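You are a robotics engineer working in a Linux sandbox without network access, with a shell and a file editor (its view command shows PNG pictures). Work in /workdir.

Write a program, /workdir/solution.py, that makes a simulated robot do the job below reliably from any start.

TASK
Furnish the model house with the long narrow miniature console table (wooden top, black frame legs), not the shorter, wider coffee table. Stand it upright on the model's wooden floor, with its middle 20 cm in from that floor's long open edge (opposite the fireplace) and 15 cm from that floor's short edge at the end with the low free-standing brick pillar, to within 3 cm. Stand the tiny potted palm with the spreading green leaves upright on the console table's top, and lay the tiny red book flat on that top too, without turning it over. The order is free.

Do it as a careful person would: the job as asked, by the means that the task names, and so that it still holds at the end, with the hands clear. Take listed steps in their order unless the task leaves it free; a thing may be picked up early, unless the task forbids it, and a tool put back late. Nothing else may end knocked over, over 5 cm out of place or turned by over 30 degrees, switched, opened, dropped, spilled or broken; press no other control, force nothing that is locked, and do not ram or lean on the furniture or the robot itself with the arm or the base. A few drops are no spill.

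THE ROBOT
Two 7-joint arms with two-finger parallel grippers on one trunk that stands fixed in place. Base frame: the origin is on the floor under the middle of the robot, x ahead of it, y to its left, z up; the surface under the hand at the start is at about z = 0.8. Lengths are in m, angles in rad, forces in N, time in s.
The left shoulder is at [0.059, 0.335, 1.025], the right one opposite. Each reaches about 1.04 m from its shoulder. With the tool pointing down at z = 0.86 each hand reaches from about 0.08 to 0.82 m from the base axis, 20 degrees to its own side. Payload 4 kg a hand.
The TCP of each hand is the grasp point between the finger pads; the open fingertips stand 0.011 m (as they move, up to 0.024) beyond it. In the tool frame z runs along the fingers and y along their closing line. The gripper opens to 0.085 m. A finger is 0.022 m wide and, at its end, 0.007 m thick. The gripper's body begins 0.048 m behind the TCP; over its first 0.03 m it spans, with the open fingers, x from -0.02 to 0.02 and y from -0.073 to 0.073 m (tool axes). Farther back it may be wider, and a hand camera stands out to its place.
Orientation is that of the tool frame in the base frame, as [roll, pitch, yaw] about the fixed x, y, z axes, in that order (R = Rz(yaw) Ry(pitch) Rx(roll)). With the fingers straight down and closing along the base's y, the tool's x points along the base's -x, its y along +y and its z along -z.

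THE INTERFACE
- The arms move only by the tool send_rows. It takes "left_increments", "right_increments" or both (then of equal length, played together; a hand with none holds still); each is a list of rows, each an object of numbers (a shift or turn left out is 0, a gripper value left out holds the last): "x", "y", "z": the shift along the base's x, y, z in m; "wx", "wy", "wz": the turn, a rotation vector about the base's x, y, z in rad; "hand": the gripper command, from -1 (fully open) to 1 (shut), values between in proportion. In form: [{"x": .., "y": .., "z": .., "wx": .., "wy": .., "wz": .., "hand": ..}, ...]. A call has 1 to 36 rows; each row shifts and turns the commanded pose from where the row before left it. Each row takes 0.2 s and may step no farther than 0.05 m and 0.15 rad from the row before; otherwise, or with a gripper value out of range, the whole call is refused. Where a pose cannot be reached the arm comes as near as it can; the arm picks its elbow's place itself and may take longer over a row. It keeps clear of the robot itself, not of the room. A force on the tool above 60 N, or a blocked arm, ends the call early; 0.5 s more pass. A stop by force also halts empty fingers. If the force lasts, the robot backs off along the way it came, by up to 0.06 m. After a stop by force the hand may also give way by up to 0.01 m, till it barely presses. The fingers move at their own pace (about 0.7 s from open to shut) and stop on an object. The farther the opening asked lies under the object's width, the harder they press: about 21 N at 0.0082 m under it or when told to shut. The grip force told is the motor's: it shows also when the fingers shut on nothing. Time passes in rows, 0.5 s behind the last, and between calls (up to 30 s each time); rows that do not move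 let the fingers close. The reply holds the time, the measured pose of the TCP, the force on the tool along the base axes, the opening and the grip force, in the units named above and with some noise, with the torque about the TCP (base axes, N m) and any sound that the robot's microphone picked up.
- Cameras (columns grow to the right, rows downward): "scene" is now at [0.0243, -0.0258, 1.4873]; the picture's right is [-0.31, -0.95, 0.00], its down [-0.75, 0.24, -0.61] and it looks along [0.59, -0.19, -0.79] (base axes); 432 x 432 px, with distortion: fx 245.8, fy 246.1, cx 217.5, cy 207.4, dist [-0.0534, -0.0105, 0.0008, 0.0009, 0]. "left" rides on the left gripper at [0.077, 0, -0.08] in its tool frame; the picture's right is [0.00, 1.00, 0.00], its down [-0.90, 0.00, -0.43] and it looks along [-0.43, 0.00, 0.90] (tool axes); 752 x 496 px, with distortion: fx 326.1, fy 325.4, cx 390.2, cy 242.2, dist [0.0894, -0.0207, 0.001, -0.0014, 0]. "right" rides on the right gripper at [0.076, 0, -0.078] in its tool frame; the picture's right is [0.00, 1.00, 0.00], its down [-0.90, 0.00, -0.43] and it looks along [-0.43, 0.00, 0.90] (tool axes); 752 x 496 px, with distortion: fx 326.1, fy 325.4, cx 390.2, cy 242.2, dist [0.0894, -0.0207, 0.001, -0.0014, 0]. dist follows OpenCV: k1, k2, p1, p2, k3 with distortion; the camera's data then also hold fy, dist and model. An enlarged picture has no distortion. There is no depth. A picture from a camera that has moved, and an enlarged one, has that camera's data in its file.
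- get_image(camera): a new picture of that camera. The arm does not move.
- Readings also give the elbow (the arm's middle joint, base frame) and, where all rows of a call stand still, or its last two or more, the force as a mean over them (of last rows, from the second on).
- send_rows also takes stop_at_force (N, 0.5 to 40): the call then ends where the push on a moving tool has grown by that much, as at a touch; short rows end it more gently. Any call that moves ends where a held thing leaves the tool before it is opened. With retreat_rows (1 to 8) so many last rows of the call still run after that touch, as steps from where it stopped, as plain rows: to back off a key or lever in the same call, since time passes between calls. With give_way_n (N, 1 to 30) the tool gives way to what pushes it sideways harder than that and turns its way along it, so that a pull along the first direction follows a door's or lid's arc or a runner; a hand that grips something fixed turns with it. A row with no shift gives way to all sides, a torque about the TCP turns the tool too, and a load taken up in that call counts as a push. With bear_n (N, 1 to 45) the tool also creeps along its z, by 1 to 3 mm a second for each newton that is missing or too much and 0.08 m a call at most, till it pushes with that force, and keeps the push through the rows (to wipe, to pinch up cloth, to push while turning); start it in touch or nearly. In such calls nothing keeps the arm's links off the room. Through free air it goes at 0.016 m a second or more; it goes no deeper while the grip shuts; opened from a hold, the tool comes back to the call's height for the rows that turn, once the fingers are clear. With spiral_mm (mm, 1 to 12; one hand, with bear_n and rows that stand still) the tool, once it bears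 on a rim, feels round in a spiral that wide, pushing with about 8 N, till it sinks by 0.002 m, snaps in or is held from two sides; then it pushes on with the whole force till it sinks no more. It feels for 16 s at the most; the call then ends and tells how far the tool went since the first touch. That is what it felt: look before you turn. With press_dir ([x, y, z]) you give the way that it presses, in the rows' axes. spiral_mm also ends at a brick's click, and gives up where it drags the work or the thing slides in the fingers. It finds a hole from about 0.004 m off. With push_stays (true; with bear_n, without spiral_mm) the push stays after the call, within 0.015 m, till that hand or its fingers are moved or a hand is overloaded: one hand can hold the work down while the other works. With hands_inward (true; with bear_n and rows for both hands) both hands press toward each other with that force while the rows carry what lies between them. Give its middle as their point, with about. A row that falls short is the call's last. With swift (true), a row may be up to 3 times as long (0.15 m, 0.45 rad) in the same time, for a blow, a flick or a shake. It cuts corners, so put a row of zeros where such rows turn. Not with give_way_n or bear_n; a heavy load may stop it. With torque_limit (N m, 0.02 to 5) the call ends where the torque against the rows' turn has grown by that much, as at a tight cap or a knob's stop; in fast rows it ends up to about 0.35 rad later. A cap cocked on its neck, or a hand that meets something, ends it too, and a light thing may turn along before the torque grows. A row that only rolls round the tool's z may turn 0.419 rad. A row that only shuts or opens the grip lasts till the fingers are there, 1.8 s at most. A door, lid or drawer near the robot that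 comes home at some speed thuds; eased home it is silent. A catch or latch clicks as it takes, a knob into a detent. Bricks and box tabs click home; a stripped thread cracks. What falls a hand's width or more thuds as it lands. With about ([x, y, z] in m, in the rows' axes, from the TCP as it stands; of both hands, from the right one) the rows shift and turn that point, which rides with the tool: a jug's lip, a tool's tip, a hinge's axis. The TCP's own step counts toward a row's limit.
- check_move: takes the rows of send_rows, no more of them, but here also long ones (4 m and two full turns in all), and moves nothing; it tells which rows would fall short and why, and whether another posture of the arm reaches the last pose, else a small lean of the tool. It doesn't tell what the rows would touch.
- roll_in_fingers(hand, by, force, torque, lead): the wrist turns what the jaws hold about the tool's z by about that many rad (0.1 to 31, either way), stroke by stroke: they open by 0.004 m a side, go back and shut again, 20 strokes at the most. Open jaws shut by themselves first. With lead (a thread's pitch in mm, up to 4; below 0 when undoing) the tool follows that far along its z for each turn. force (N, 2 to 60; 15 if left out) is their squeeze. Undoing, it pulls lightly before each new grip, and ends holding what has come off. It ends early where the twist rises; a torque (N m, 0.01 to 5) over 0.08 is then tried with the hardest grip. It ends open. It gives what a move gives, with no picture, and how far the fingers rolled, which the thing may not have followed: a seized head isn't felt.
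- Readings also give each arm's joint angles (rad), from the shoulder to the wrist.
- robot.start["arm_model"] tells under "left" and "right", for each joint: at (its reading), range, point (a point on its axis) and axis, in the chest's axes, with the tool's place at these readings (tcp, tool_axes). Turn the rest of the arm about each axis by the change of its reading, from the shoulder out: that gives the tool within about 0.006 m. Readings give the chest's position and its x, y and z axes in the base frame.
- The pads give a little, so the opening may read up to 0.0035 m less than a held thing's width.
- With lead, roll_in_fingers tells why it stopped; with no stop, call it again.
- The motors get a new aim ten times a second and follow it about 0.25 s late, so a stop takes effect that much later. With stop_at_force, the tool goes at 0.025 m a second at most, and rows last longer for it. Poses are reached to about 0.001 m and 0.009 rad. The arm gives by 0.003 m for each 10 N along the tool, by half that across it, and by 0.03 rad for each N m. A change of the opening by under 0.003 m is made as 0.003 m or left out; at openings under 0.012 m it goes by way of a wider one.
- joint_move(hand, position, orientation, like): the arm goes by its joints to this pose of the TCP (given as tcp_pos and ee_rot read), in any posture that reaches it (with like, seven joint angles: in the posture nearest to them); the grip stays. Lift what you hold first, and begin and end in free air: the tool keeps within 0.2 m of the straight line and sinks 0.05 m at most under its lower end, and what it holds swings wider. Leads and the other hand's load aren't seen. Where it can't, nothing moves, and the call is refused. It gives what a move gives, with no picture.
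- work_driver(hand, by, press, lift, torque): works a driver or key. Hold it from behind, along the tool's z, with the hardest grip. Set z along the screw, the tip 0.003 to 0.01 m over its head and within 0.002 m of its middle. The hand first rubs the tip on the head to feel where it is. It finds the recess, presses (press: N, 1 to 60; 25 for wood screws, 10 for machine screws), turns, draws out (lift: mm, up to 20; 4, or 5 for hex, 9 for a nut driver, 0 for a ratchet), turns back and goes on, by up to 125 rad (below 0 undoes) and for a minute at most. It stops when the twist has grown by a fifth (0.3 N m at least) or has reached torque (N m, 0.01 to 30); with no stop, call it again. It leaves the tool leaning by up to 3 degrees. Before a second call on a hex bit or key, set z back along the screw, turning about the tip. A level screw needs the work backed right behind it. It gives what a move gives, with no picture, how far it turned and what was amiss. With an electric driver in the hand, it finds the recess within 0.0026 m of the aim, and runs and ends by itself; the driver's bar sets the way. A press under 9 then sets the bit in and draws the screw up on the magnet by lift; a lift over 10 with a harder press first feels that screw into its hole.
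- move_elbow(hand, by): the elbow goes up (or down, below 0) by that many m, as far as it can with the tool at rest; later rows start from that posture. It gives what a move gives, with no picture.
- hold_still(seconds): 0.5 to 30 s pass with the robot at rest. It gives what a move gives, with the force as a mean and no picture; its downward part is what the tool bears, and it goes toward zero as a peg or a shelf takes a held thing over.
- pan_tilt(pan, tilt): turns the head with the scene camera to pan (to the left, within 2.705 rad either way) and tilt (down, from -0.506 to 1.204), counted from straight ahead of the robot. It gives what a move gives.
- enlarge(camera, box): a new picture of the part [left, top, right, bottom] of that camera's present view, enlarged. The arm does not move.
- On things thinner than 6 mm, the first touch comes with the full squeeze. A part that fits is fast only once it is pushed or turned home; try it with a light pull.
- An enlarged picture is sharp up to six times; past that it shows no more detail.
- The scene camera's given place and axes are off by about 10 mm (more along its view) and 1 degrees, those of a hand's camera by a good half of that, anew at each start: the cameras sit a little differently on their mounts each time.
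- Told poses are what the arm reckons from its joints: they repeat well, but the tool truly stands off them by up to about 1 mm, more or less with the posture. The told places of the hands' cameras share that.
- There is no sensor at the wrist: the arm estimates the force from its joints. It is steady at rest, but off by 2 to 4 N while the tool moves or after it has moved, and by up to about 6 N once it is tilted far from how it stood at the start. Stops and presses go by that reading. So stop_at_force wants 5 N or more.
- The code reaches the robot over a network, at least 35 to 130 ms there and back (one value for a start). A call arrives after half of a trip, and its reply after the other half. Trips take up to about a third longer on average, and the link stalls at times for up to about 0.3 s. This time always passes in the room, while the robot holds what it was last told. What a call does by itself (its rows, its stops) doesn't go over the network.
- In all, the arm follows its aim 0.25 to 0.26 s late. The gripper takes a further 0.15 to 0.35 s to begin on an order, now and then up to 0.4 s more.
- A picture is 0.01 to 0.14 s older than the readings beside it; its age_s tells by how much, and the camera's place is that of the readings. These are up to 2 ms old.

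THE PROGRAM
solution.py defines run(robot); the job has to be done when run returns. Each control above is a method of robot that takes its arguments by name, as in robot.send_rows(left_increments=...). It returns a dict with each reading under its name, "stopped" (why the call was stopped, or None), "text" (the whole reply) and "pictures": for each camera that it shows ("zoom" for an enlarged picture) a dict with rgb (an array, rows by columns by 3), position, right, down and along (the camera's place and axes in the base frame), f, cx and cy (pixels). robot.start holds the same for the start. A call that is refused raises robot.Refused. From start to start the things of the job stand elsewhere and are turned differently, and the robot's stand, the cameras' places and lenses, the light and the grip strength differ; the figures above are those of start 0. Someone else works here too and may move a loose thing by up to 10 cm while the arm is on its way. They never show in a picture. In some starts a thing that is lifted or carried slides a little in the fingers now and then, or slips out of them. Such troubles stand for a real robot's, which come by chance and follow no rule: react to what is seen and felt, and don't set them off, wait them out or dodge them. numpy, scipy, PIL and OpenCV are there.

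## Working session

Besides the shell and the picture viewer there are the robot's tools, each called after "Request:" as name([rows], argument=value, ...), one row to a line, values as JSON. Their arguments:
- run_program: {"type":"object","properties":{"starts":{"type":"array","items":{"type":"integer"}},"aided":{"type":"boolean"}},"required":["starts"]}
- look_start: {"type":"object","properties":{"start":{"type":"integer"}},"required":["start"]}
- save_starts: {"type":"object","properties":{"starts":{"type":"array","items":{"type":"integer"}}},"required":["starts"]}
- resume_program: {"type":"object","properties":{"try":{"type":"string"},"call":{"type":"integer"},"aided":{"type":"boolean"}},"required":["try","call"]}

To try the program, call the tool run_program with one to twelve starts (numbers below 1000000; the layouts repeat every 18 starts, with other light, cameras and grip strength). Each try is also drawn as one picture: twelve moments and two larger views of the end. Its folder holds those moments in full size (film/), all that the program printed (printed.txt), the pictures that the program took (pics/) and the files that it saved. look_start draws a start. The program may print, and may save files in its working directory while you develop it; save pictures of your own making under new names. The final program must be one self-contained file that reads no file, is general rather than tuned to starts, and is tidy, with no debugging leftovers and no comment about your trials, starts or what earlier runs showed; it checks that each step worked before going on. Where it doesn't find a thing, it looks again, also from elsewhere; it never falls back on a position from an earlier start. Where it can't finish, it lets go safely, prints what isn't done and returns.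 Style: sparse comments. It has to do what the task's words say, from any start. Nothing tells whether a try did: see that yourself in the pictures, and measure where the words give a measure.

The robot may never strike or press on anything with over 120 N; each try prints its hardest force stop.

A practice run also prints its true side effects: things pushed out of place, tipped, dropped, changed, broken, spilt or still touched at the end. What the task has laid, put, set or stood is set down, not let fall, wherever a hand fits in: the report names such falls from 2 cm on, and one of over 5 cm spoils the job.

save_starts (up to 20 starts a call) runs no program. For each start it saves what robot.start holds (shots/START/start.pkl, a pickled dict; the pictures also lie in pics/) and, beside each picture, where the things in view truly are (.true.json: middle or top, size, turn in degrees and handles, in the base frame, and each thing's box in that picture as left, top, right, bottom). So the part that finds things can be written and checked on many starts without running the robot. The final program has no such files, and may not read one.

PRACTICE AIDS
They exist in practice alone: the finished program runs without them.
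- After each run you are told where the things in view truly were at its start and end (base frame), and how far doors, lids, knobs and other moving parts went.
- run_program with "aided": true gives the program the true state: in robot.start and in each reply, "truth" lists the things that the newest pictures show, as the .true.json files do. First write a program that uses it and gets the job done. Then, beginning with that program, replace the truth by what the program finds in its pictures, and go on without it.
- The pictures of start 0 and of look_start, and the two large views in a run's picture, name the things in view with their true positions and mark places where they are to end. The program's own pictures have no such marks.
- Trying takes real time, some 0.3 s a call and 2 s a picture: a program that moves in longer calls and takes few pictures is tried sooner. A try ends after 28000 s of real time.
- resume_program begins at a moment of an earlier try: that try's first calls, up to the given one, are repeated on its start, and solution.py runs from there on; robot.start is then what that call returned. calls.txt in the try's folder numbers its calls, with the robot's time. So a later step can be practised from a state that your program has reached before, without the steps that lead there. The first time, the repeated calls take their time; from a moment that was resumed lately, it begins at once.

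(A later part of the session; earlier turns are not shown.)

View /workdir/tmp/v.png

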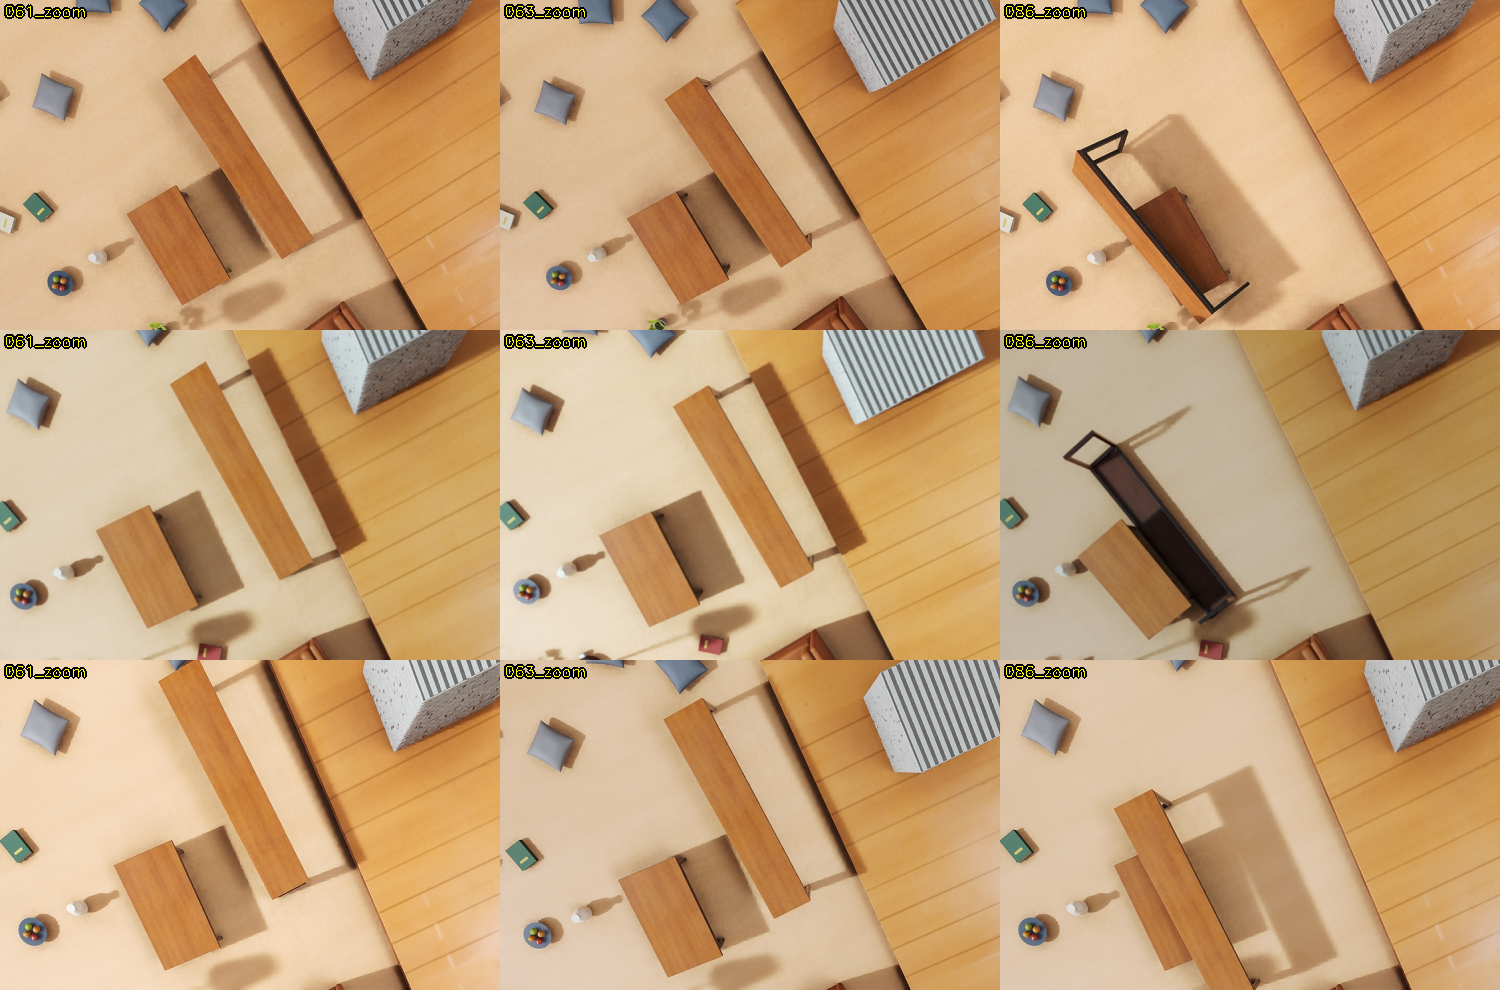

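```bash
cd /workdir && ls && wc -l src/*.py && cat src/a_head.py src/b_vision.py
```

```text
build.sh
data
pics
runs
shots
solution.py
src
start0
tmp
   73 src/a_head.py
  173 src/b_vision.py
  234 src/c_find.py
  211 src/d_plan.py
  107 src/e_arm.py
  267 src/f_job.py
   65 src/z_dev.py
 1130 total
"""Furnish the model house: console table on its floor, red book and potted palm on the table's top."""
import itertools
from dataclasses import dataclass, replace

import cv2
import numpy as np
from scipy import ndimage, optimize, sparse, spatial
from scipy.sparse import csgraph
from scipy.spatial.transform import Rotation

TABLE, BOOK, PALM = "console table", "red book", "potted palm"
SIZE = {TABLE: np.array([0.122, 0.023, 0.037]),
        BOOK: np.array([0.016, 0.012, 0.0035]),
        PALM: np.array([0.021, 0.017, 0.021])}
# Of a thing on its side, with x toward its top.
FALLEN_SIZE = {TABLE: np.array([0.037, 0.122, 0.023]), PALM: np.array([0.023, 0.021, 0.013])}
POT = "pot"
FROM_LONG_EDGE, FROM_SHORT_EDGE = 0.20, 0.15
FLOOR_THICKNESS, LEAF_HEIGHT = 0.012, 0.0172
BENCH_GUESS = 0.8

SHOULDER = np.array([0.059, 0.335, 1.025])
WRIST_TO_TCP, TCP_TO_TIPS, WRIST_REACH = 0.3095, 0.024, 0.727
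FULL_OPENING = 0.085
CAMERA = np.array([0.077, 0, -0.08])
CAMERA_HEIGHT, TRAVEL_HEIGHT = 0.35, 0.25
UP = np.array([0, 0, 1.0])

# Camera x, y and the tool's heading and tilt.
SURVEY = [(0.53, 0.16, 1.4, 0.1), (0.60, 0.205, 1.4, 0.1), (0.53, 0.25, 1.4, 0.1), (0.60, 0.295, 1.4, 0.1),
          (0.53, 0.34, 1.4, 0.1), (0.62, 0.15, 0.0, 0.3), (0.60, 0.13, -1.4, 0.3), (0.53, 0.095, -1.4, 0.3),
          (0.60, 0.05, -1.4, 0.3), (0.64, -0.01, -1.4, 0.3), (0.60, -0.07, -1.4, 0.3), (0.53, 0.0, -1.4, 0.3),
          (0.52, -0.08, -1.4, 0.3), (0.45, -0.04, -1.4, 0.2), (0.38, -0.02, -1.4, 0.1), (0.44, 0.04, -1.4, 0.2),
          (0.37, 0.07, -1.4, 0.1), (0.45, 0.12, -1.4, 0.1), (0.40, 0.17, -1.4, 0.1)]


class Setback(Exception):
    """A step did not work out; the job goes on from a fresh look."""


def yawed(angle):
    return Rotation.from_euler("z", angle).as_matrix()


def tool_axes(angles):
    """Fingers down, camera toward the heading; a positive tilt leans the wrist away from the camera."""
    heading, tilt, roll = angles
    return Rotation.from_euler("ZYX", [heading, -tilt, roll]).as_matrix() * [1, -1, -1]


def wrap(angle, period=2 * np.pi):
    return (angle + period / 2) % period - period / 2


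def azimuth(point):
    return np.arctan2(point[1] - SHOULDER[1], point[0] - SHOULDER[0])


def spare_reach(tcp, axes):
    return WRIST_REACH - np.linalg.norm(tcp - WRIST_TO_TCP * axes[:, 2] - SHOULDER, axis=-1)


def within_reach(tcp, angles):
    """The pose, drawn in toward the shoulder as far as need be."""
    while spare_reach(tcp, tool_axes(angles)) < 0.002:
        tcp = tcp - 0.002 * yawed(azimuth(tcp))[:, 0]
    return tcp, angles


def tool_angles(axes, point):
    """Inverse of tool_axes, with the heading inside the last joint's range at that point."""
    heading, pitch, roll = Rotation.from_matrix(axes * [1, -1, -1]).as_euler("ZYX")
    return np.array([azimuth(point) + wrap(heading - azimuth(point)), -pitch, roll])


class View:
    """An enlarged hand-camera picture with its pinhole camera."""

    def __init__(self, picture, mount):
        self.rgb = np.ascontiguousarray(picture["rgb"])
        self.size = self.rgb.shape[1::-1]
        self.K = np.array([[picture["f"], 0, picture["cx"]], [0, picture["f"], picture["cy"]], [0, 0, 1.0]])
        axes = np.column_stack([picture[k] for k in ("right", "down", "along")])
        self.told = np.array(picture["position"], float), Rotation.from_matrix(axes).as_matrix()
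        self.remount(mount)

    def remount(self, mount):
        origin, axes = self.told
        self.origin = origin + axes @ mount[:3]
        self.axes = axes @ Rotation.from_rotvec(mount[3:]).as_matrix()

    def project(self, points):
        q = (np.asarray(points) - self.origin) @ self.axes @ self.K.T
        return q[..., :2] / np.maximum(q[..., 2:], 1e-4)

    def shows(self, points, margin=0):
        pixels = self.project(points)
        return ((pixels >= margin) & (pixels <= np.subtract(self.size, 1 + margin))).all(-1)

    def local_rays(self, pixels):
        rays = np.insert(np.asarray(pixels, float), 2, 1, axis=-1) @ np.linalg.inv(self.K).T
        return rays / np.linalg.norm(rays, axis=-1, keepdims=True)

    def rays(self, pixels):
        return self.local_rays(pixels) @ self.axes.T

    def on_plane(self, pixels, z):
        rays = self.rays(pixels)
        return self.origin + rays * ((z - self.origin[2]) / rays[..., 2])[..., None]

    def homography(self, z):
        """Maps (x, y) on the level plane at z to pixels."""
        return self.K @ self.axes.T @ np.column_stack([[1, 0, 0], [0, 1, 0], [0, 0, z] - self.origin])

    def chroma(self):
        """Log ratios of red to green and of green to blue."""
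        logs = np.log(cv2.GaussianBlur(self.rgb, (0, 0), 0.8).astype(np.float32) + 12)
        return logs[..., :2] - logs[..., 1:]

    def masks(self, tint):
        """Crimson, leaf-green and blue-grey pixels, judged against the bench's tint."""
        red, yellow = np.moveaxis(self.chroma() - tint, -1, 0)
        return {BOOK: (red > 0.3) & (red - yellow > 0.48), PALM: (red < -0.17) & (yellow > 0.3),
                POT: (red + yellow < -0.13) & (red > -0.3)}


def meet(o1, d1, o2, d2):
    """Where pairs of rays come closest, and the signed gap between them."""
    normal = np.cross(d1, d2)
    squared = np.maximum((normal * normal).sum(-1), 1e-9)
    along = (np.cross(o2 - o1, d2) * normal).sum(-1) / squared
    return o1 + d1 * along[..., None], ((o2 - o1) * normal).sum(-1) / np.sqrt(squared)


def calibrate(views):
    """Finds how the camera really sits on the hand, from features seen in several views."""
    sift = cv2.SIFT_create(1200, contrastThreshold=0.015)
    features = []
    for view in views:
        keys, descriptors = sift.detectAndCompute(cv2.cvtColor(view.rgb, cv2.COLOR_RGB2GRAY), None)
        features.append((view.local_rays(np.array([k.pt for k in keys]) - 0.25), descriptors))
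    pairs = np.array([(i, j, *features[i][0][a.queryIdx], *features[j][0][a.trainIdx])
                      for i, j in itertools.combinations(range(len(views)), 2)
                      for a, b in cv2.BFMatcher().knnMatch(features[i][1], features[j][1], k=2)
                      if a.distance < 0.8 * b.distance])

    def triangulate(mount):
        for view in views:
            view.remount(mount)
        origins, axes = np.array([v.origin for v in views]), np.array([v.axes for v in views])
        i, j = pairs[:, :2].T.astype(int)
        return meet(origins[i], np.einsum("nab,nb->na", axes[i], pairs[:, 2:5]),
                    origins[j], np.einsum("nab,nb->na", axes[j], pairs[:, 5:]))

    mount, spread = np.zeros(6), np.repeat([0.005, 0.01], 3)
    points, gap = triangulate(mount)
    pairs = pairs[(abs(gap) < 0.025) & (abs(points[:, 2] - BENCH_GUESS - 0.07) < 0.13)]
    for scale in (0.003, 0.001, 0.0004):
        mount = optimize.least_squares(lambda m: np.r_[triangulate(m)[1] / scale, m / spread],
                                       mount, loss="cauchy", x_scale=spread).x
    points, gap = triangulate(mount)
    return mount, points[abs(gap) < 0.0006]


HALF = np.array([[0.5, 0, -0.25], [0, 0.5, -0.25], [0, 0, 1]])
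SUM = np.ones((1, 3), np.float32)


def detail(view):
    """Local contrast in brightness and colour at half size, and the pixels that lie on edges."""
    small = cv2.resize(view.rgb[:view.size[1] // 2 * 2], None, fx=0.5, fy=0.5, interpolation=cv2.INTER_AREA)
    logs = np.log(small.astype(np.float32) + 25)
    grey = logs.mean(-1, keepdims=True)
    logs = cv2.GaussianBlur(grey + 2.5 * (logs - grey), (0, 0), 0.6)
    dx, dy = (np.int16(cv2.Sobel(logs, -1, *order) * 125) for order in ((1, 0), (0, 1)))
    return logs - cv2.GaussianBlur(logs, (0, 0), 1.5), cv2.Canny(dx, dy, 20, 40, L2gradient=True) > 0


def sweep(view, others, details, bench):
    """Height of each edge pixel of the half-size view; NaN where the other views leave it in doubt."""
    far = view.origin[2] - bench + 0.008
    levels = view.origin[2] - 1 / np.linspace(1 / far, 1 / (far - 0.19), 130)
    own, edges = details[view]
    index = np.flatnonzero(edges)

    def window(image):
        return cv2.GaussianBlur(cv2.transform(image, SUM), (5, 5), 1.2).ravel()[index]

    energy = window(own * own) + 1e-4
    matches = np.empty((len(others), len(levels), len(index)), np.float32)
    for k, z in enumerate(levels):
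        to_plane = np.linalg.inv(HALF @ view.homography(z))
        for j, other in enumerate(others):
            warped = cv2.warpPerspective(details[other][0], HALF @ other.homography(z) @ to_plane, edges.shape[::-1],
                                         flags=cv2.INTER_LINEAR | cv2.WARP_INVERSE_MAP)
            matches[j, k] = 2 * window(own * warped) / (energy + window(warped * warped))
    scores = (matches.clip(0) ** 2).sum(0)
    best = scores.argmax(0).clip(1, len(levels) - 2)
    below, peak, above = (scores[best + d, np.arange(len(index))] for d in (-1, 0, 1))
    rival = np.where(abs(np.arange(len(levels))[:, None] - best) > 4, scores, 0).max(0)
    sure = (peak > 1.0) & (peak > rival + 0.2) & (peak >= np.maximum(below, above))
    shift = (above - below) / np.maximum(2 * (2 * peak - above - below), 1e-6)
    height = np.full(edges.shape, np.nan, np.float32)
    height.flat[index[sure]] = np.interp(best + shift, np.arange(len(levels)), levels)[sure]
    return height


class Scan:
    """Points on the edges that at least two views agree on, and those among them that are red or green."""

    def __init__(self, views, bench, tint):
        self.views, self.tint = views, tint
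        details = {view: detail(view) for view in views}
        middles = {view: view.on_plane(np.divide(view.size, 2), bench) for view in views}
        heights, clouds, marks = {}, [], {BOOK: [], PALM: []}
        for view in views:
            others = sorted((v for v in views if v is not view), key=lambda v: np.linalg.norm(
                np.r_[v.origin - view.origin, middles[v] - middles[view]]))
            heights[view] = height = sweep(view, others[:4], details, bench)
            rows, columns = np.nonzero(np.isfinite(height))
            clouds.append(view.on_plane(np.column_stack([columns, rows]) * 2 + 0.5, height[rows, columns]))
            masks = view.masks(tint)
            for name in marks:
                marks[name].append(ndimage.maximum_filter(masks[name], 4)[rows * 2 + 1, columns * 2 + 1])
        points = np.vstack(clouds)
        confirmed, seen_through = np.zeros((2, len(points)), int)
        for view, height in heights.items():
            shown = view.shows(points, 5)
            u, v = (view.project(points[shown]) / 2 - 0.25).round().astype(int).T
            below = points[shown, 2] - [height[v + dv, u + du] for dv in (-1, 0, 1) for du in (-1, 0, 1)]
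            agrees = (abs(below) < 0.002).any(0)
            confirmed[shown] += agrees
            seen_through[shown] += ~agrees & (below > 0.008).any(0)
        keep = (confirmed >= 2) & (confirmed > seen_through)
        keep[keep] = spatial.cKDTree(points[keep]).query(points[keep], [9], distance_upper_bound=0.004)[0][:, 0] < 1
        self.points = points[keep]
        self.coloured = {name: points[keep & np.concatenate(mark)] for name, mark in marks.items()}

    def share(self, colour, points):
        """For a grid of points, the share of the views that see the colour there."""
        views = [view for view in self.views if view.shows(points.mean((0, 1)), 15)] or self.views
        return np.mean([cv2.remap(np.float32(view.masks(self.tint)[colour]), np.float32(view.project(points)), None,
                                  cv2.INTER_LINEAR) for view in views], 0)

    def covers(self, points):
        return sum(view.shows(points, 12) for view in self.views) >= min(4, len(self.views))
```

```bash
cd /workdir && cat src/c_find.py src/d_plan.py
```

```text
@dataclass
class Thing:
    name: str
    foot: np.ndarray
    yaw: float
    points: np.ndarray = None
    fallen: bool = False

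    @property
    def size(self):
        return (FALLEN_SIZE if self.fallen else SIZE)[self.name]

    def local(self, points):
        return (points - self.foot) @ yawed(self.yaw)

    def contains(self, points, margin):
        local = self.local(points)
        return (abs(local[..., :2]) < self.size[:2] / 2 + margin).all(-1) & (local[..., 2] < self.size[2] + margin)


class Grid:
    """Square cells over a patch of the bench; rows run along x and columns along y."""

    def __init__(self, points, cell, border=0.0):
        self.cell, self.low = cell, np.min(points, 0)[:2] - border
        self.shape = tuple(self.index(np.max(points, 0)[:2] + border) + 1)

    def index(self, points):
        return np.round((np.asarray(points)[..., :2] - self.low) / self.cell).astype(int)

    def place(self, index):
        return self.low + np.asarray(index) * self.cell

    def cells(self):
        return self.place(np.stack(np.indices(self.shape), -1))

    def kernel_cells(self, radius, yaw):
        count = int(radius / self.cell)
        cells = np.stack(np.mgrid[-count:count + 1, -count:count + 1], -1) * self.cell
        return cells @ yawed(yaw)[:2, :2]

    def marks(self, points):
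        marked = np.zeros(self.shape, np.uint8)
        marked[tuple(self.index(points).T)] = 1
        return cv2.dilate(marked, np.ones((3, 3)))

    def best_match(self, images, kernels_at, yaws):
        """Score, place and yaw at which the kernels fit the images best."""
        best = (-np.inf,)
        for yaw in yaws:
            scores = sum(cv2.filter2D(np.float32(image), -1, np.float32(kernel), borderType=cv2.BORDER_CONSTANT)
                         for image, kernel in zip(images, kernels_at(yaw)))
            if scores.max() > best[0]:
                best = scores.max(), self.place(np.unravel_index(scores.argmax(), scores.shape)), yaw
        return best


def clusters(points, gap=0.004):
    if len(points) < 20:
        return []
    pairs = spatial.cKDTree(points).query_pairs(gap, output_type="ndarray")
    links = sparse.coo_matrix((np.ones(len(pairs)), pairs.T), shape=(len(points),) * 2)
    labels = csgraph.connected_components(links, directed=False)[1]
    counts = np.bincount(labels)
    return [points[labels == k] for k in np.argsort(-counts) if counts[k] >= 20]


def extent(values, trim=1):
    """Middle and size of the values' range, without the outermost few."""
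    low, high = np.percentile(values, [trim, 100 - trim], axis=0)
    return (low + high) / 2, high - low


@dataclass
class Floor:
    """The model's floor; from the corner by the low pillar it lies toward -x and -y of its own axes."""
    corner: np.ndarray
    yaw: float

    def inset(self, points):
        return (self.corner - points) @ yawed(self.yaw)[:, :2]

    def spot(self, from_long, from_short):
        return self.corner - yawed(self.yaw) @ [from_long, from_short, 0]


def find_floor(scan, bench):
    top = bench + FLOOR_THICKNESS
    grid = Grid(scan.points, 0.002, 0.05)
    cells = np.insert(grid.cells(), 2, top, -1)
    warmth = np.array([cv2.remap(view.chroma()[..., 1] - scan.tint[1], np.float32(view.project(cells)), None,
                                 cv2.INTER_NEAREST, borderValue=-9) for view in scan.views])
    second = np.sort(warmth, 0)[-2]
    wood = np.where(second > -5, np.clip((second - 0.22) / 0.1, -1, 1), 0)
    rise = scan.points[:, 2] - top
    images = wood, grid.marks(scan.points[abs(rise) < 0.003]), grid.marks(scan.points[abs(rise - 0.09) < 0.03])

    def corner(yaw):
        inset = -grid.kernel_cells(0.2, yaw)
        edge = np.where((inset < [0.19, 0.15]).all(-1), inset.min(-1), 1)
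        band, line = np.sign(edge) * (abs(edge) < 0.015), abs(edge) < 0.0015
        pillar = (abs(inset - [0.065, 0.075]) < [0.04, 0.045]).all(-1)
        return band / abs(band).sum(), line / line.sum(), 2 * pillar / pillar.sum()

    yaw = grid.best_match(images, corner, np.radians(np.arange(-45, 46, 1.5)))[2]
    score, place, yaw = grid.best_match(images, corner, yaw + np.radians(np.arange(-1.5, 1.6, 0.25)))
    DEBUG['floor'] = round(float(score), 2), 0
    return Floor(np.r_[place, top], yaw) if score > 1.7 else None


def outline_distance(local, size):
    return (abs(local[..., :2]) - size[:2] / 2).max(-1)


def find_table(scan, grounds):
    """The long narrow outline of the top, at its height over the bench or over the floor."""
    size, found = SIZE[TABLE], []
    for ground in grounds:
        level = scan.points[abs(scan.points[:, 2] - ground - size[2]) < 0.003]
        if len(level) < 100:
            continue
        grid = Grid(level, 0.002, 0.03)

        def outline(yaw):
            local = grid.kernel_cells(0.075, yaw)
            distance = outline_distance(local, size)
            rim, around = abs(distance + 0.0005) < 0.001, abs(distance - 0.007) < 0.002
            ends = rim & (abs(local[..., 0]) > size[0] / 2 - 0.002)
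            return [0.8 * rim / rim.sum() + 0.2 * ends / ends.sum() - 0.7 * around / around.sum()]

        score, place, yaw = grid.best_match([grid.marks(level)], outline, np.radians(np.arange(0, 180, 2)))
        table = Thing(TABLE, np.r_[place, ground], yaw)
        own = level[table.contains(level, 0.004)]
        DEBUG.setdefault('table', []).append(round(float(score), 2))
        if score > 0.68:
            yaw = min(yaw + np.arange(-0.05, 0.05, 0.003), key=lambda a: extent(own @ yawed(a)[:, 1], 2)[1])
            middle = yawed(yaw) @ extent(own @ yawed(yaw))[0]
            found.append((score, Thing(TABLE, np.r_[middle[:2], np.median(own[:, 2]) - size[2]], yaw, own)))
    return max(found, key=lambda f: f[0])[1] if found else None


def book_in(view, tint, top):
    """Middle and yaw of a red cover of the book's size close to the given point."""
    contours = cv2.findContours(np.uint8(view.masks(tint)[BOOK]), cv2.RETR_EXTERNAL, cv2.CHAIN_APPROX_NONE)[0]
    for contour in contours:
        middle, sides, angle = cv2.minAreaRect(np.float32(view.on_plane(contour[:, 0], top[2])[:, :2] * 1000))
        middle, misfit = np.divide(middle, 1000), np.sort(sides)[::-1] / 1000 - SIZE[BOOK][:2]
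        if np.linalg.norm(middle - top[:2]) < 0.006 and (abs(misfit - 0.0005) < 0.0025).all():
            return np.r_[middle, np.radians(angle + 90 * (sides[1] > sides[0]))]
    return None


def find_book(scan):
    for points in clusters(scan.coloured[BOOK]):
        middle, size = extent(points)
        if not 0.009 < size[:2].min() <= size[:2].max() < 0.024:
            continue
        top = np.r_[middle[:2], np.percentile(points[:, 2], 70)]
        fits = [book_in(view, scan.tint, top) for view in scan.views if view.shows(top, 15)]
        fits = np.array([fit for fit in fits if fit is not None])
        if len(fits) >= 2:
            yaw = fits[0, 2] + np.median(wrap(fits[:, 2] - fits[0, 2], np.pi))
            return Thing(BOOK, np.r_[np.median(fits[:, :2], 0), top[2] - SIZE[BOOK][2]], yaw, points)
    return None


def fallen_palm(scan, leaves, top):
    """The palm on its side, if its pot shows beside the leaves rather than under them."""
    crown = extent(leaves)[0][:2]
    grid = Grid([crown], 0.0005, 0.028)
    cells = grid.cells()
    grey = scan.share(POT, np.insert(cells, 2, top - 0.007, -1))
    radius, distance = np.linalg.norm(grid.kernel_cells(0.008, 0), axis=-1), np.linalg.norm(cells - crown, axis=-1)
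    disc, ring = radius < 0.0035, abs(radius - 0.007) < 0.001
    scores = ndimage.convolve(grey, disc / disc.sum() - 0.7 * ring / ring.sum()) * (abs(distance - 0.0115) < 0.0055)
    DEBUG['pot'] = round(float(scores.max()), 2), round(float(grey[distance < 0.004].mean()), 2)
    if scores.max() < 0.45 or grey[distance < 0.004].mean() > 0.1:
        return None
    pot = grid.place(np.unravel_index(scores.argmax(), scores.shape))
    pot = np.average(cells, (0, 1), (grey * (np.linalg.norm(cells - pot, axis=-1) < 0.0065))[..., None] * [1, 1])
    green = cells[(scan.share(PALM, np.insert(cells, 2, top - 0.005, -1)) > 0.4) & (distance < 0.016)]
    green = np.vstack([green, leaves[:, :2]])
    axes = yawed(np.arctan2(*(crown - pot)[::-1]))[:2, :2]
    yaw = np.arctan2(*(axes @ [0.0125, extent((green - pot) @ axes[:, 1])[0]])[::-1])
    return Thing(PALM, np.r_[pot, top - FALLEN_SIZE[PALM][2]] + 0.0075 * yawed(yaw)[:, 0], yaw, leaves, True)


def find_palm(scan, bench):
    for leaves in clusters(scan.coloured[PALM], 0.005):
        middle, size = extent(leaves)
        if 0.011 < size[:2].max() < 0.027 and middle[2] < bench + 0.085:
            top = np.percentile(leaves[:, 2], 95)
            yaw = max(np.arange(0, np.pi, 0.05), key=lambda a: extent(leaves @ yawed(a)[:, 0])[1])
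            middle = yawed(yaw) @ extent(leaves @ yawed(yaw))[0]
            return fallen_palm(scan, leaves, top) or Thing(PALM, np.r_[middle[:2], top - LEAF_HEIGHT], yaw, leaves)
    return None


def table_offset(view, table, toward):
    """How far the top lies to the side of where it was seen, judged by the half toward the camera."""
    length, width, height = SIZE[TABLE]
    along, across = np.mgrid[0.01:length / 2 + 0.015:0.0005, -0.03:0.0301:0.0005]
    points = table.foot + np.stack([along, across, np.full_like(along, height)], -1) @ yawed(toward).T
    top = cv2.remap(np.log(cv2.GaussianBlur(view.rgb, (0, 0), 1).astype(np.float32) + 25),
                    np.float32(view.project(points)), None, cv2.INTER_LINEAR, borderMode=cv2.BORDER_REPLICATE)
    sides = np.linalg.norm(np.gradient(top[along[:, 0] < length / 2 - 0.005].mean(0), axis=0), axis=1)
    ends = np.linalg.norm(np.gradient(top[:, abs(across[0]) < 0.008].mean(1), axis=0), axis=1)
    sides, apart = ndimage.maximum_filter(sides, 3), round(width / 0.0005)
    pairs = np.minimum(sides[:-apart], sides[apart:])
    offset = across[0, pairs.argmax()] + width / 2
    end = ends[abs(along[:, 0] - length / 2) < 0.004].max()
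    DEBUG['offset'] = offset, pairs.max(), end
    return offset if abs(offset) < 0.004 and min(pairs.max(), end) > 0.025 else None


def offset_in_close_up(view, tint, thing, heading):
    """How far the thing lies to the heading's left of where it was seen; None if it is not there any more."""
    left = yawed(heading)[:, 1]
    if thing.name == TABLE:
        return table_offset(view, thing, heading)
    if thing.name == BOOK:
        fit = book_in(view, tint, thing.foot + SIZE[BOOK][2] * UP)
        if fit is None or abs(wrap(fit[2] - thing.yaw, np.pi)) > 0.2:
            return None
        return (fit[:2] - thing.foot[:2]) @ left[:2]
    middle = thing.points.mean(0)
    leaves = view.on_plane(np.argwhere(view.masks(tint)[PALM])[:, ::-1], middle[2])
    leaves = leaves[np.linalg.norm(leaves - middle, axis=1) < 0.018]
    if len(leaves) < 200 or np.linalg.norm(leaves.mean(0) - middle) > 0.006:
        return None
    return extent(leaves @ left, 0.3)[0] - extent(thing.points @ left)[0]
DEBUG = {}


def hand_boxes(opening):
    """Boxes round the gripper and its camera, as low and high corners in tool axes from the fingertips."""
    half = opening * 500
    # Millimetres: from and to above the tips, behind, ahead, to each side.
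    parts = np.array([(0, 6, 11.5, 11.5, half + 7), (6, 37, 11.5, 11.5, half + 14), (37, 50, 14.5, 14.5, half + 34),
                      (50, 62, 14.5, 14.5, half + 41), (62, 78, 20, 20, half + 50), (78, 104, 20, 20, 69),
                      (104, 300, 52, 40, 69), (104, 150, 0, 104, 14), (150, 300, 0, 90, 46)]) / 1000
    start, end, behind, ahead, side = parts.T
    return np.stack([np.column_stack([-behind, -side, -end]), np.column_stack([ahead, side, -start])], 1)


def corners(box):
    return np.array(list(itertools.product(*box.T)))


def obstacles_near(cloud, foot):
    """Columns of points for all that stands higher than the foot and could meet a hand there."""
    points = cloud[(cloud[:, 2] > foot[2] + 0.003) & (np.linalg.norm(cloud[:, :2] - foot[:2], axis=1) < 0.22)]
    points = points[np.argsort(-points[:, 2])]
    tops = points[np.unique(np.round(points[:, :2] / 0.0015), axis=0, return_index=True)[1]]
    columns = np.vstack([tops - drop * UP for drop in np.arange(0, 0.2, 0.01)]) - foot
    near = np.linalg.norm(columns[:, :2], axis=1) < 0.07 + 2.2 * columns[:, 2]
    return columns[near & (columns[:, 2] > 0.003)] + foot


def gaps(points, tcp, axes, opening):
    local = np.float32((points - tcp) @ axes - [0, 0, TCP_TO_TIPS]).T
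    return np.min([np.maximum(low[:, None] - local, local - high[:, None]).max(0)
                   for low, high in np.float32(hand_boxes(opening))], 0)


def room(points, foot, tcp, axes, opening):
    """The hand's clearance in millimetres, and a rating that also minds flat things."""
    distances = gaps(points, tcp, axes, opening) * 1000
    flat = points[:, 2] < foot[2] + 0.0055
    tall, low = (np.sort(np.r_[distances[part], 99, 99])[1] for part in (~flat, flat))
    return tall, min(tall, 4) * 2 + min(tall, 10) * 0.5 + np.clip(low, -3, 2) * 0.6


def comfortable(tcp, angles, lift=0.03):
    return spare_reach(tcp + lift * UP, tool_axes(angles)) > 0 and abs(angles[0] - azimuth(tcp)) < 2.5


@dataclass
class Grasp:
    """The point between the pads, the tool's heading and tilt, the width there and the tips' least height."""
    middle: np.ndarray
    heading: float
    tilt: float
    width: float
    lowest: float
    price: float
    opening: float = 0

    def pose(self, ground):
        axes = tool_axes([self.heading, self.tilt, 0])
        depth = (self.middle[2] - ground - self.lowest - 0.011 * abs(np.sin(self.tilt))) / np.cos(self.tilt)
        tcp = self.middle + (depth - TCP_TO_TIPS) * axes[:, 2]
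        return tcp, tool_angles(axes, tcp)


def grasps_from_above(thing):
    def grasp(turn, tilt, shift, height, width, lowest, price):
        axes = yawed(thing.yaw + turn)
        middle = thing.foot + axes @ [shift, 0, height]
        if thing.name == PALM and not (thing.fallen and abs(np.sin(turn)) > 0.5):
            middle += axes[:, 1] * extent((thing.points - middle) @ axes[:, 1])[0]
        return Grasp(middle, thing.yaw + turn, tilt, width, lowest, price + 6 * abs(tilt))

    tilts, quarters = (0, 0.15, -0.15, 0.3), np.arange(4) * np.pi / 2
    if thing.name == TABLE:
        return [grasp(turn, tilt, shift, 0.034, SIZE[TABLE][1], 0.021, 120 * abs(shift))
                for turn, tilt, shift in itertools.product((0, np.pi), tilts + (0.45,), np.arange(-3, 4) * 0.012)]
    if thing.name == BOOK:
        return [grasp(turn, tilt, shift, 0.002, SIZE[BOOK][1 - k % 2], 0, k % 2 + 24 * tilt + 300 * abs(shift - tilt / 40))
                for (k, turn), tilt, shift in itertools.product(enumerate(quarters), (0, 0.1, 0.2), np.arange(-2, 3) * 0.003)]
    if thing.fallen:
        return [grasp(turn + skew, tilt, shift + 0.004 * np.cos(turn), 0.006, thing.size[1 - k % 2], 0.001,
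                      4 * (k % 2) + 6 * abs(skew) + 300 * abs(shift))
                for (k, turn), skew, tilt, shift in itertools.product(enumerate(quarters), (0, 0.25, -0.25), tilts,
                                                                      np.arange(-2, 3) * 0.004)]
    return [grasp(turn, tilt, shift, 0.014, extent(thing.points @ yawed(thing.yaw + turn)[:, 1])[1] + 0.0024, 0.002,
                  1.5 * abs(np.sin(2 * turn)) + 0.7 * abs(np.cos(turn)) + 400 * abs(shift))
            for turn, tilt, shift in itertools.product(np.arange(24) * np.pi / 12, tilts, (0, 0.003, -0.003))]


def leaning_grasp(thing):
    """Takes a fallen thing with the wrist leaning toward its top, so that leaning back stands it up."""
    return Grasp(thing.foot + yawed(thing.yaw) @ [-0.0055, 0, 0.0066], thing.yaw + np.pi, 0.79, 0.021, 0.0007, 0)


def rate(points, foot, pose, opening):
    """The hand's clearance in millimetres at that pose, and a rating; both very low if it is out of reach."""
    tcp, angles = pose
    if not comfortable(tcp, angles):
        return -99, -99
    clearance, rating = room(points, foot, tcp, tool_axes(angles), opening)
    return clearance, rating - 0.3 * abs(angles[0] - azimuth(tcp))


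def plan_grasp(thing, options, cloud):
    points = obstacles_near(cloud, thing.foot)
    # Under a fingertip even a veneer is too much for the thin book, so every edge near it counts.
    edges = cloud[thing.contains(cloud, 0.03) & ~thing.contains(cloud, 0.006), :2]
    edges = np.insert(edges, 2, thing.foot[2] + 0.0015, -1)
    best = (-np.inf, None)
    for grasp, (slack, extra) in itertools.product(options, ((0.01, 0), (0.006, 1))):
        tcp, angles = grasp.pose(thing.foot[2])
        clearance, rating = rate(points, thing.foot, (tcp, angles), grasp.width + slack)
        rating -= grasp.price + extra
        if thing.name == BOOK:
            rating -= min(np.sum(gaps(edges, tcp, tool_axes(angles), grasp.width + slack) < 0.001) / 8, 7)
        if clearance > -1 and rating > best[0]:
            best = rating, replace(grasp, opening=grasp.width + slack)
            DEBUG['grasp'] = round(float(clearance), 1), round(float(rating), 1)
    return best[1]


@dataclass
class Load:
    """A held thing: its foot and its own axes in the tool frame."""
    name: str
    size: np.ndarray
    foot: np.ndarray
    frame: np.ndarray
    opening: float

    def tool_pose(self, foot, yaw):
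        """The tool's pose that has the thing upright there."""
        axes = yawed(yaw) @ self.frame.T
        tcp = foot - axes @ self.foot
        return tcp, tool_angles(axes, tcp)

    def stood_up(self):
        """The same hold on a fallen thing, told from its proper foot."""
        foot, frame = [-0.011, 0, 0.004], Rotation.from_euler("y", 1.36).as_matrix()
        return Load(self.name, SIZE[self.name], self.foot + self.frame @ foot, self.frame @ frame, self.opening)

    def bodies(self, axes):
        """Corners of the hand's and the thing's boxes, from the thing's foot in base axes."""
        own = corners(self.size * np.array([[-0.5, -0.5, 0], [0.5, 0.5, 1]])) @ self.frame.T
        hand = [corners(box) + [0, 0, TCP_TO_TIPS] - self.foot for box in hand_boxes(self.opening - 0.007)]
        return [body @ axes.T for body in [own] + hand]


def plan_placing(load, options, cloud):
    """Picks among (foot, yaw, price) the one with the most room and reach."""
    points = obstacles_near(cloud, np.mean([foot for foot, _, _ in options], 0))
    best = (-np.inf, None)
    for foot, yaw, price in options:
        clearance, rating = rate(points, foot, load.tool_pose(foot, yaw), load.opening)
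        if clearance > 0 and rating - price > best[0]:
            best = rating - price, (foot, yaw)
    if best[1] is None:
        raise Setback(f"no room to set the {load.name} down")
    return best[1]


def plan_carry(load, start, end, cloud, ground_at):
    """Waypoints that keep the load low: round things rather than over them, turning where there is room."""
    feet = [tcp + tool_axes(angles) @ load.foot for tcp, angles in (start, end)]
    grid = Grid(feet, 0.004, 0.2)
    cells = np.insert(grid.cells(), 2, 0, -1)
    ground = ground_at(cells)
    heights = ground.astype(np.float32)
    index = grid.index(cloud)
    inside = ((index >= 0) & (index < grid.shape)).all(1)
    np.maximum.at(heights, tuple(index[inside].T), cloud[inside, 2])
    headroom = 0.014 if load.name == TABLE else 0.008
    between = (abs(cells - np.mean(feet, 0))[..., :2] < abs(feet[1] - feet[0])[:2] / 2 + 0.08).all(-1)

    def lowest(angles):
        """Least height of the foot over each cell, and the price of a step there."""
        axes, level = tool_axes(angles), np.full(grid.shape, -np.inf)
        for body in load.bodies(axes):
            outline = cv2.convexHull(np.int32(np.round(body[:, 1::-1] / grid.cell)))
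            radius = int(abs(outline).max()) + 2
            kernel = cv2.fillConvexPoly(np.zeros((2 * radius + 1,) * 2, np.uint8), outline + radius, 1)
            kernel = cv2.dilate(kernel, np.ones((3, 3), np.uint8))
            level = np.maximum(level, cv2.dilate(heights, kernel) - body[:, 2].min() + headroom)
        tight = ndimage.maximum_filter(level, 5) - level > 0.01
        usable = between & (spare_reach(cells + level[..., None] * UP - axes @ load.foot, axes) > 0)
        return level, 1 + ((level - ground) / 0.02) ** 2 + 0.7 * tight + 1000 * ~usable

    numbers = np.arange(heights.size).reshape(grid.shape)
    links = [(numbers[:, :-1], numbers[:, 1:], 1), (numbers[:-1], numbers[1:], 1),
             (numbers[:-1, :-1], numbers[1:, 1:], 1.41), (numbers[:-1, 1:], numbers[1:, :-1], 1.41)]
    a, b, length = np.hstack([(p.ravel(), q.ravel(), np.full(p.size, d)) for p, q, d in links])
    a, b = a.astype(int), b.astype(int)
    turn = np.linspace(start[1], end[1], 2 + int(abs(end[1] - start[1]).sum() / 0.25))
    stages = [lowest(angles) for angles in turn]
    searches = [csgraph.dijkstra(sparse.coo_matrix((length * (price.flat[a] + price.flat[b]) / 2, (a, b)),
                                                   shape=(heights.size,) * 2),
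                                 directed=False, indices=numbers[tuple(grid.index(foot))], return_predecessors=True)
                for foot, (_, price) in zip(feet, (stages[0], stages[-1]))]
    turning_level, turning_price = np.max(stages, 0).reshape(2, -1)
    turning = np.argmin(searches[0][0] + searches[1][0] + 10 * turning_price)
    legs = []
    for foot, (_, angles), (level, _), (_, before) in zip(feet, (start, end), (stages[0], stages[-1]), searches):
        path = [turning]
        while before[path[-1]] >= 0:
            path.append(before[path[-1]])
        levels = level.flat[path]
        levels[0] = turning_level[turning]
        places = cells.reshape(-1, 3)[path] + ndimage.maximum_filter(levels, 9)[:, None] * UP
        places = np.vstack([places[::3], np.r_[foot[:2], places[-1, 2]]])
        legs.append([(place, angles) for place in places])
    turning = [(np.maximum(legs[0][0][0], legs[1][0][0]), angles) for angles in turn[1:-1]]
    return [(place - tool_axes(angles) @ load.foot, angles) for place, angles in legs[0][::-1] + turning + legs[1]]
```

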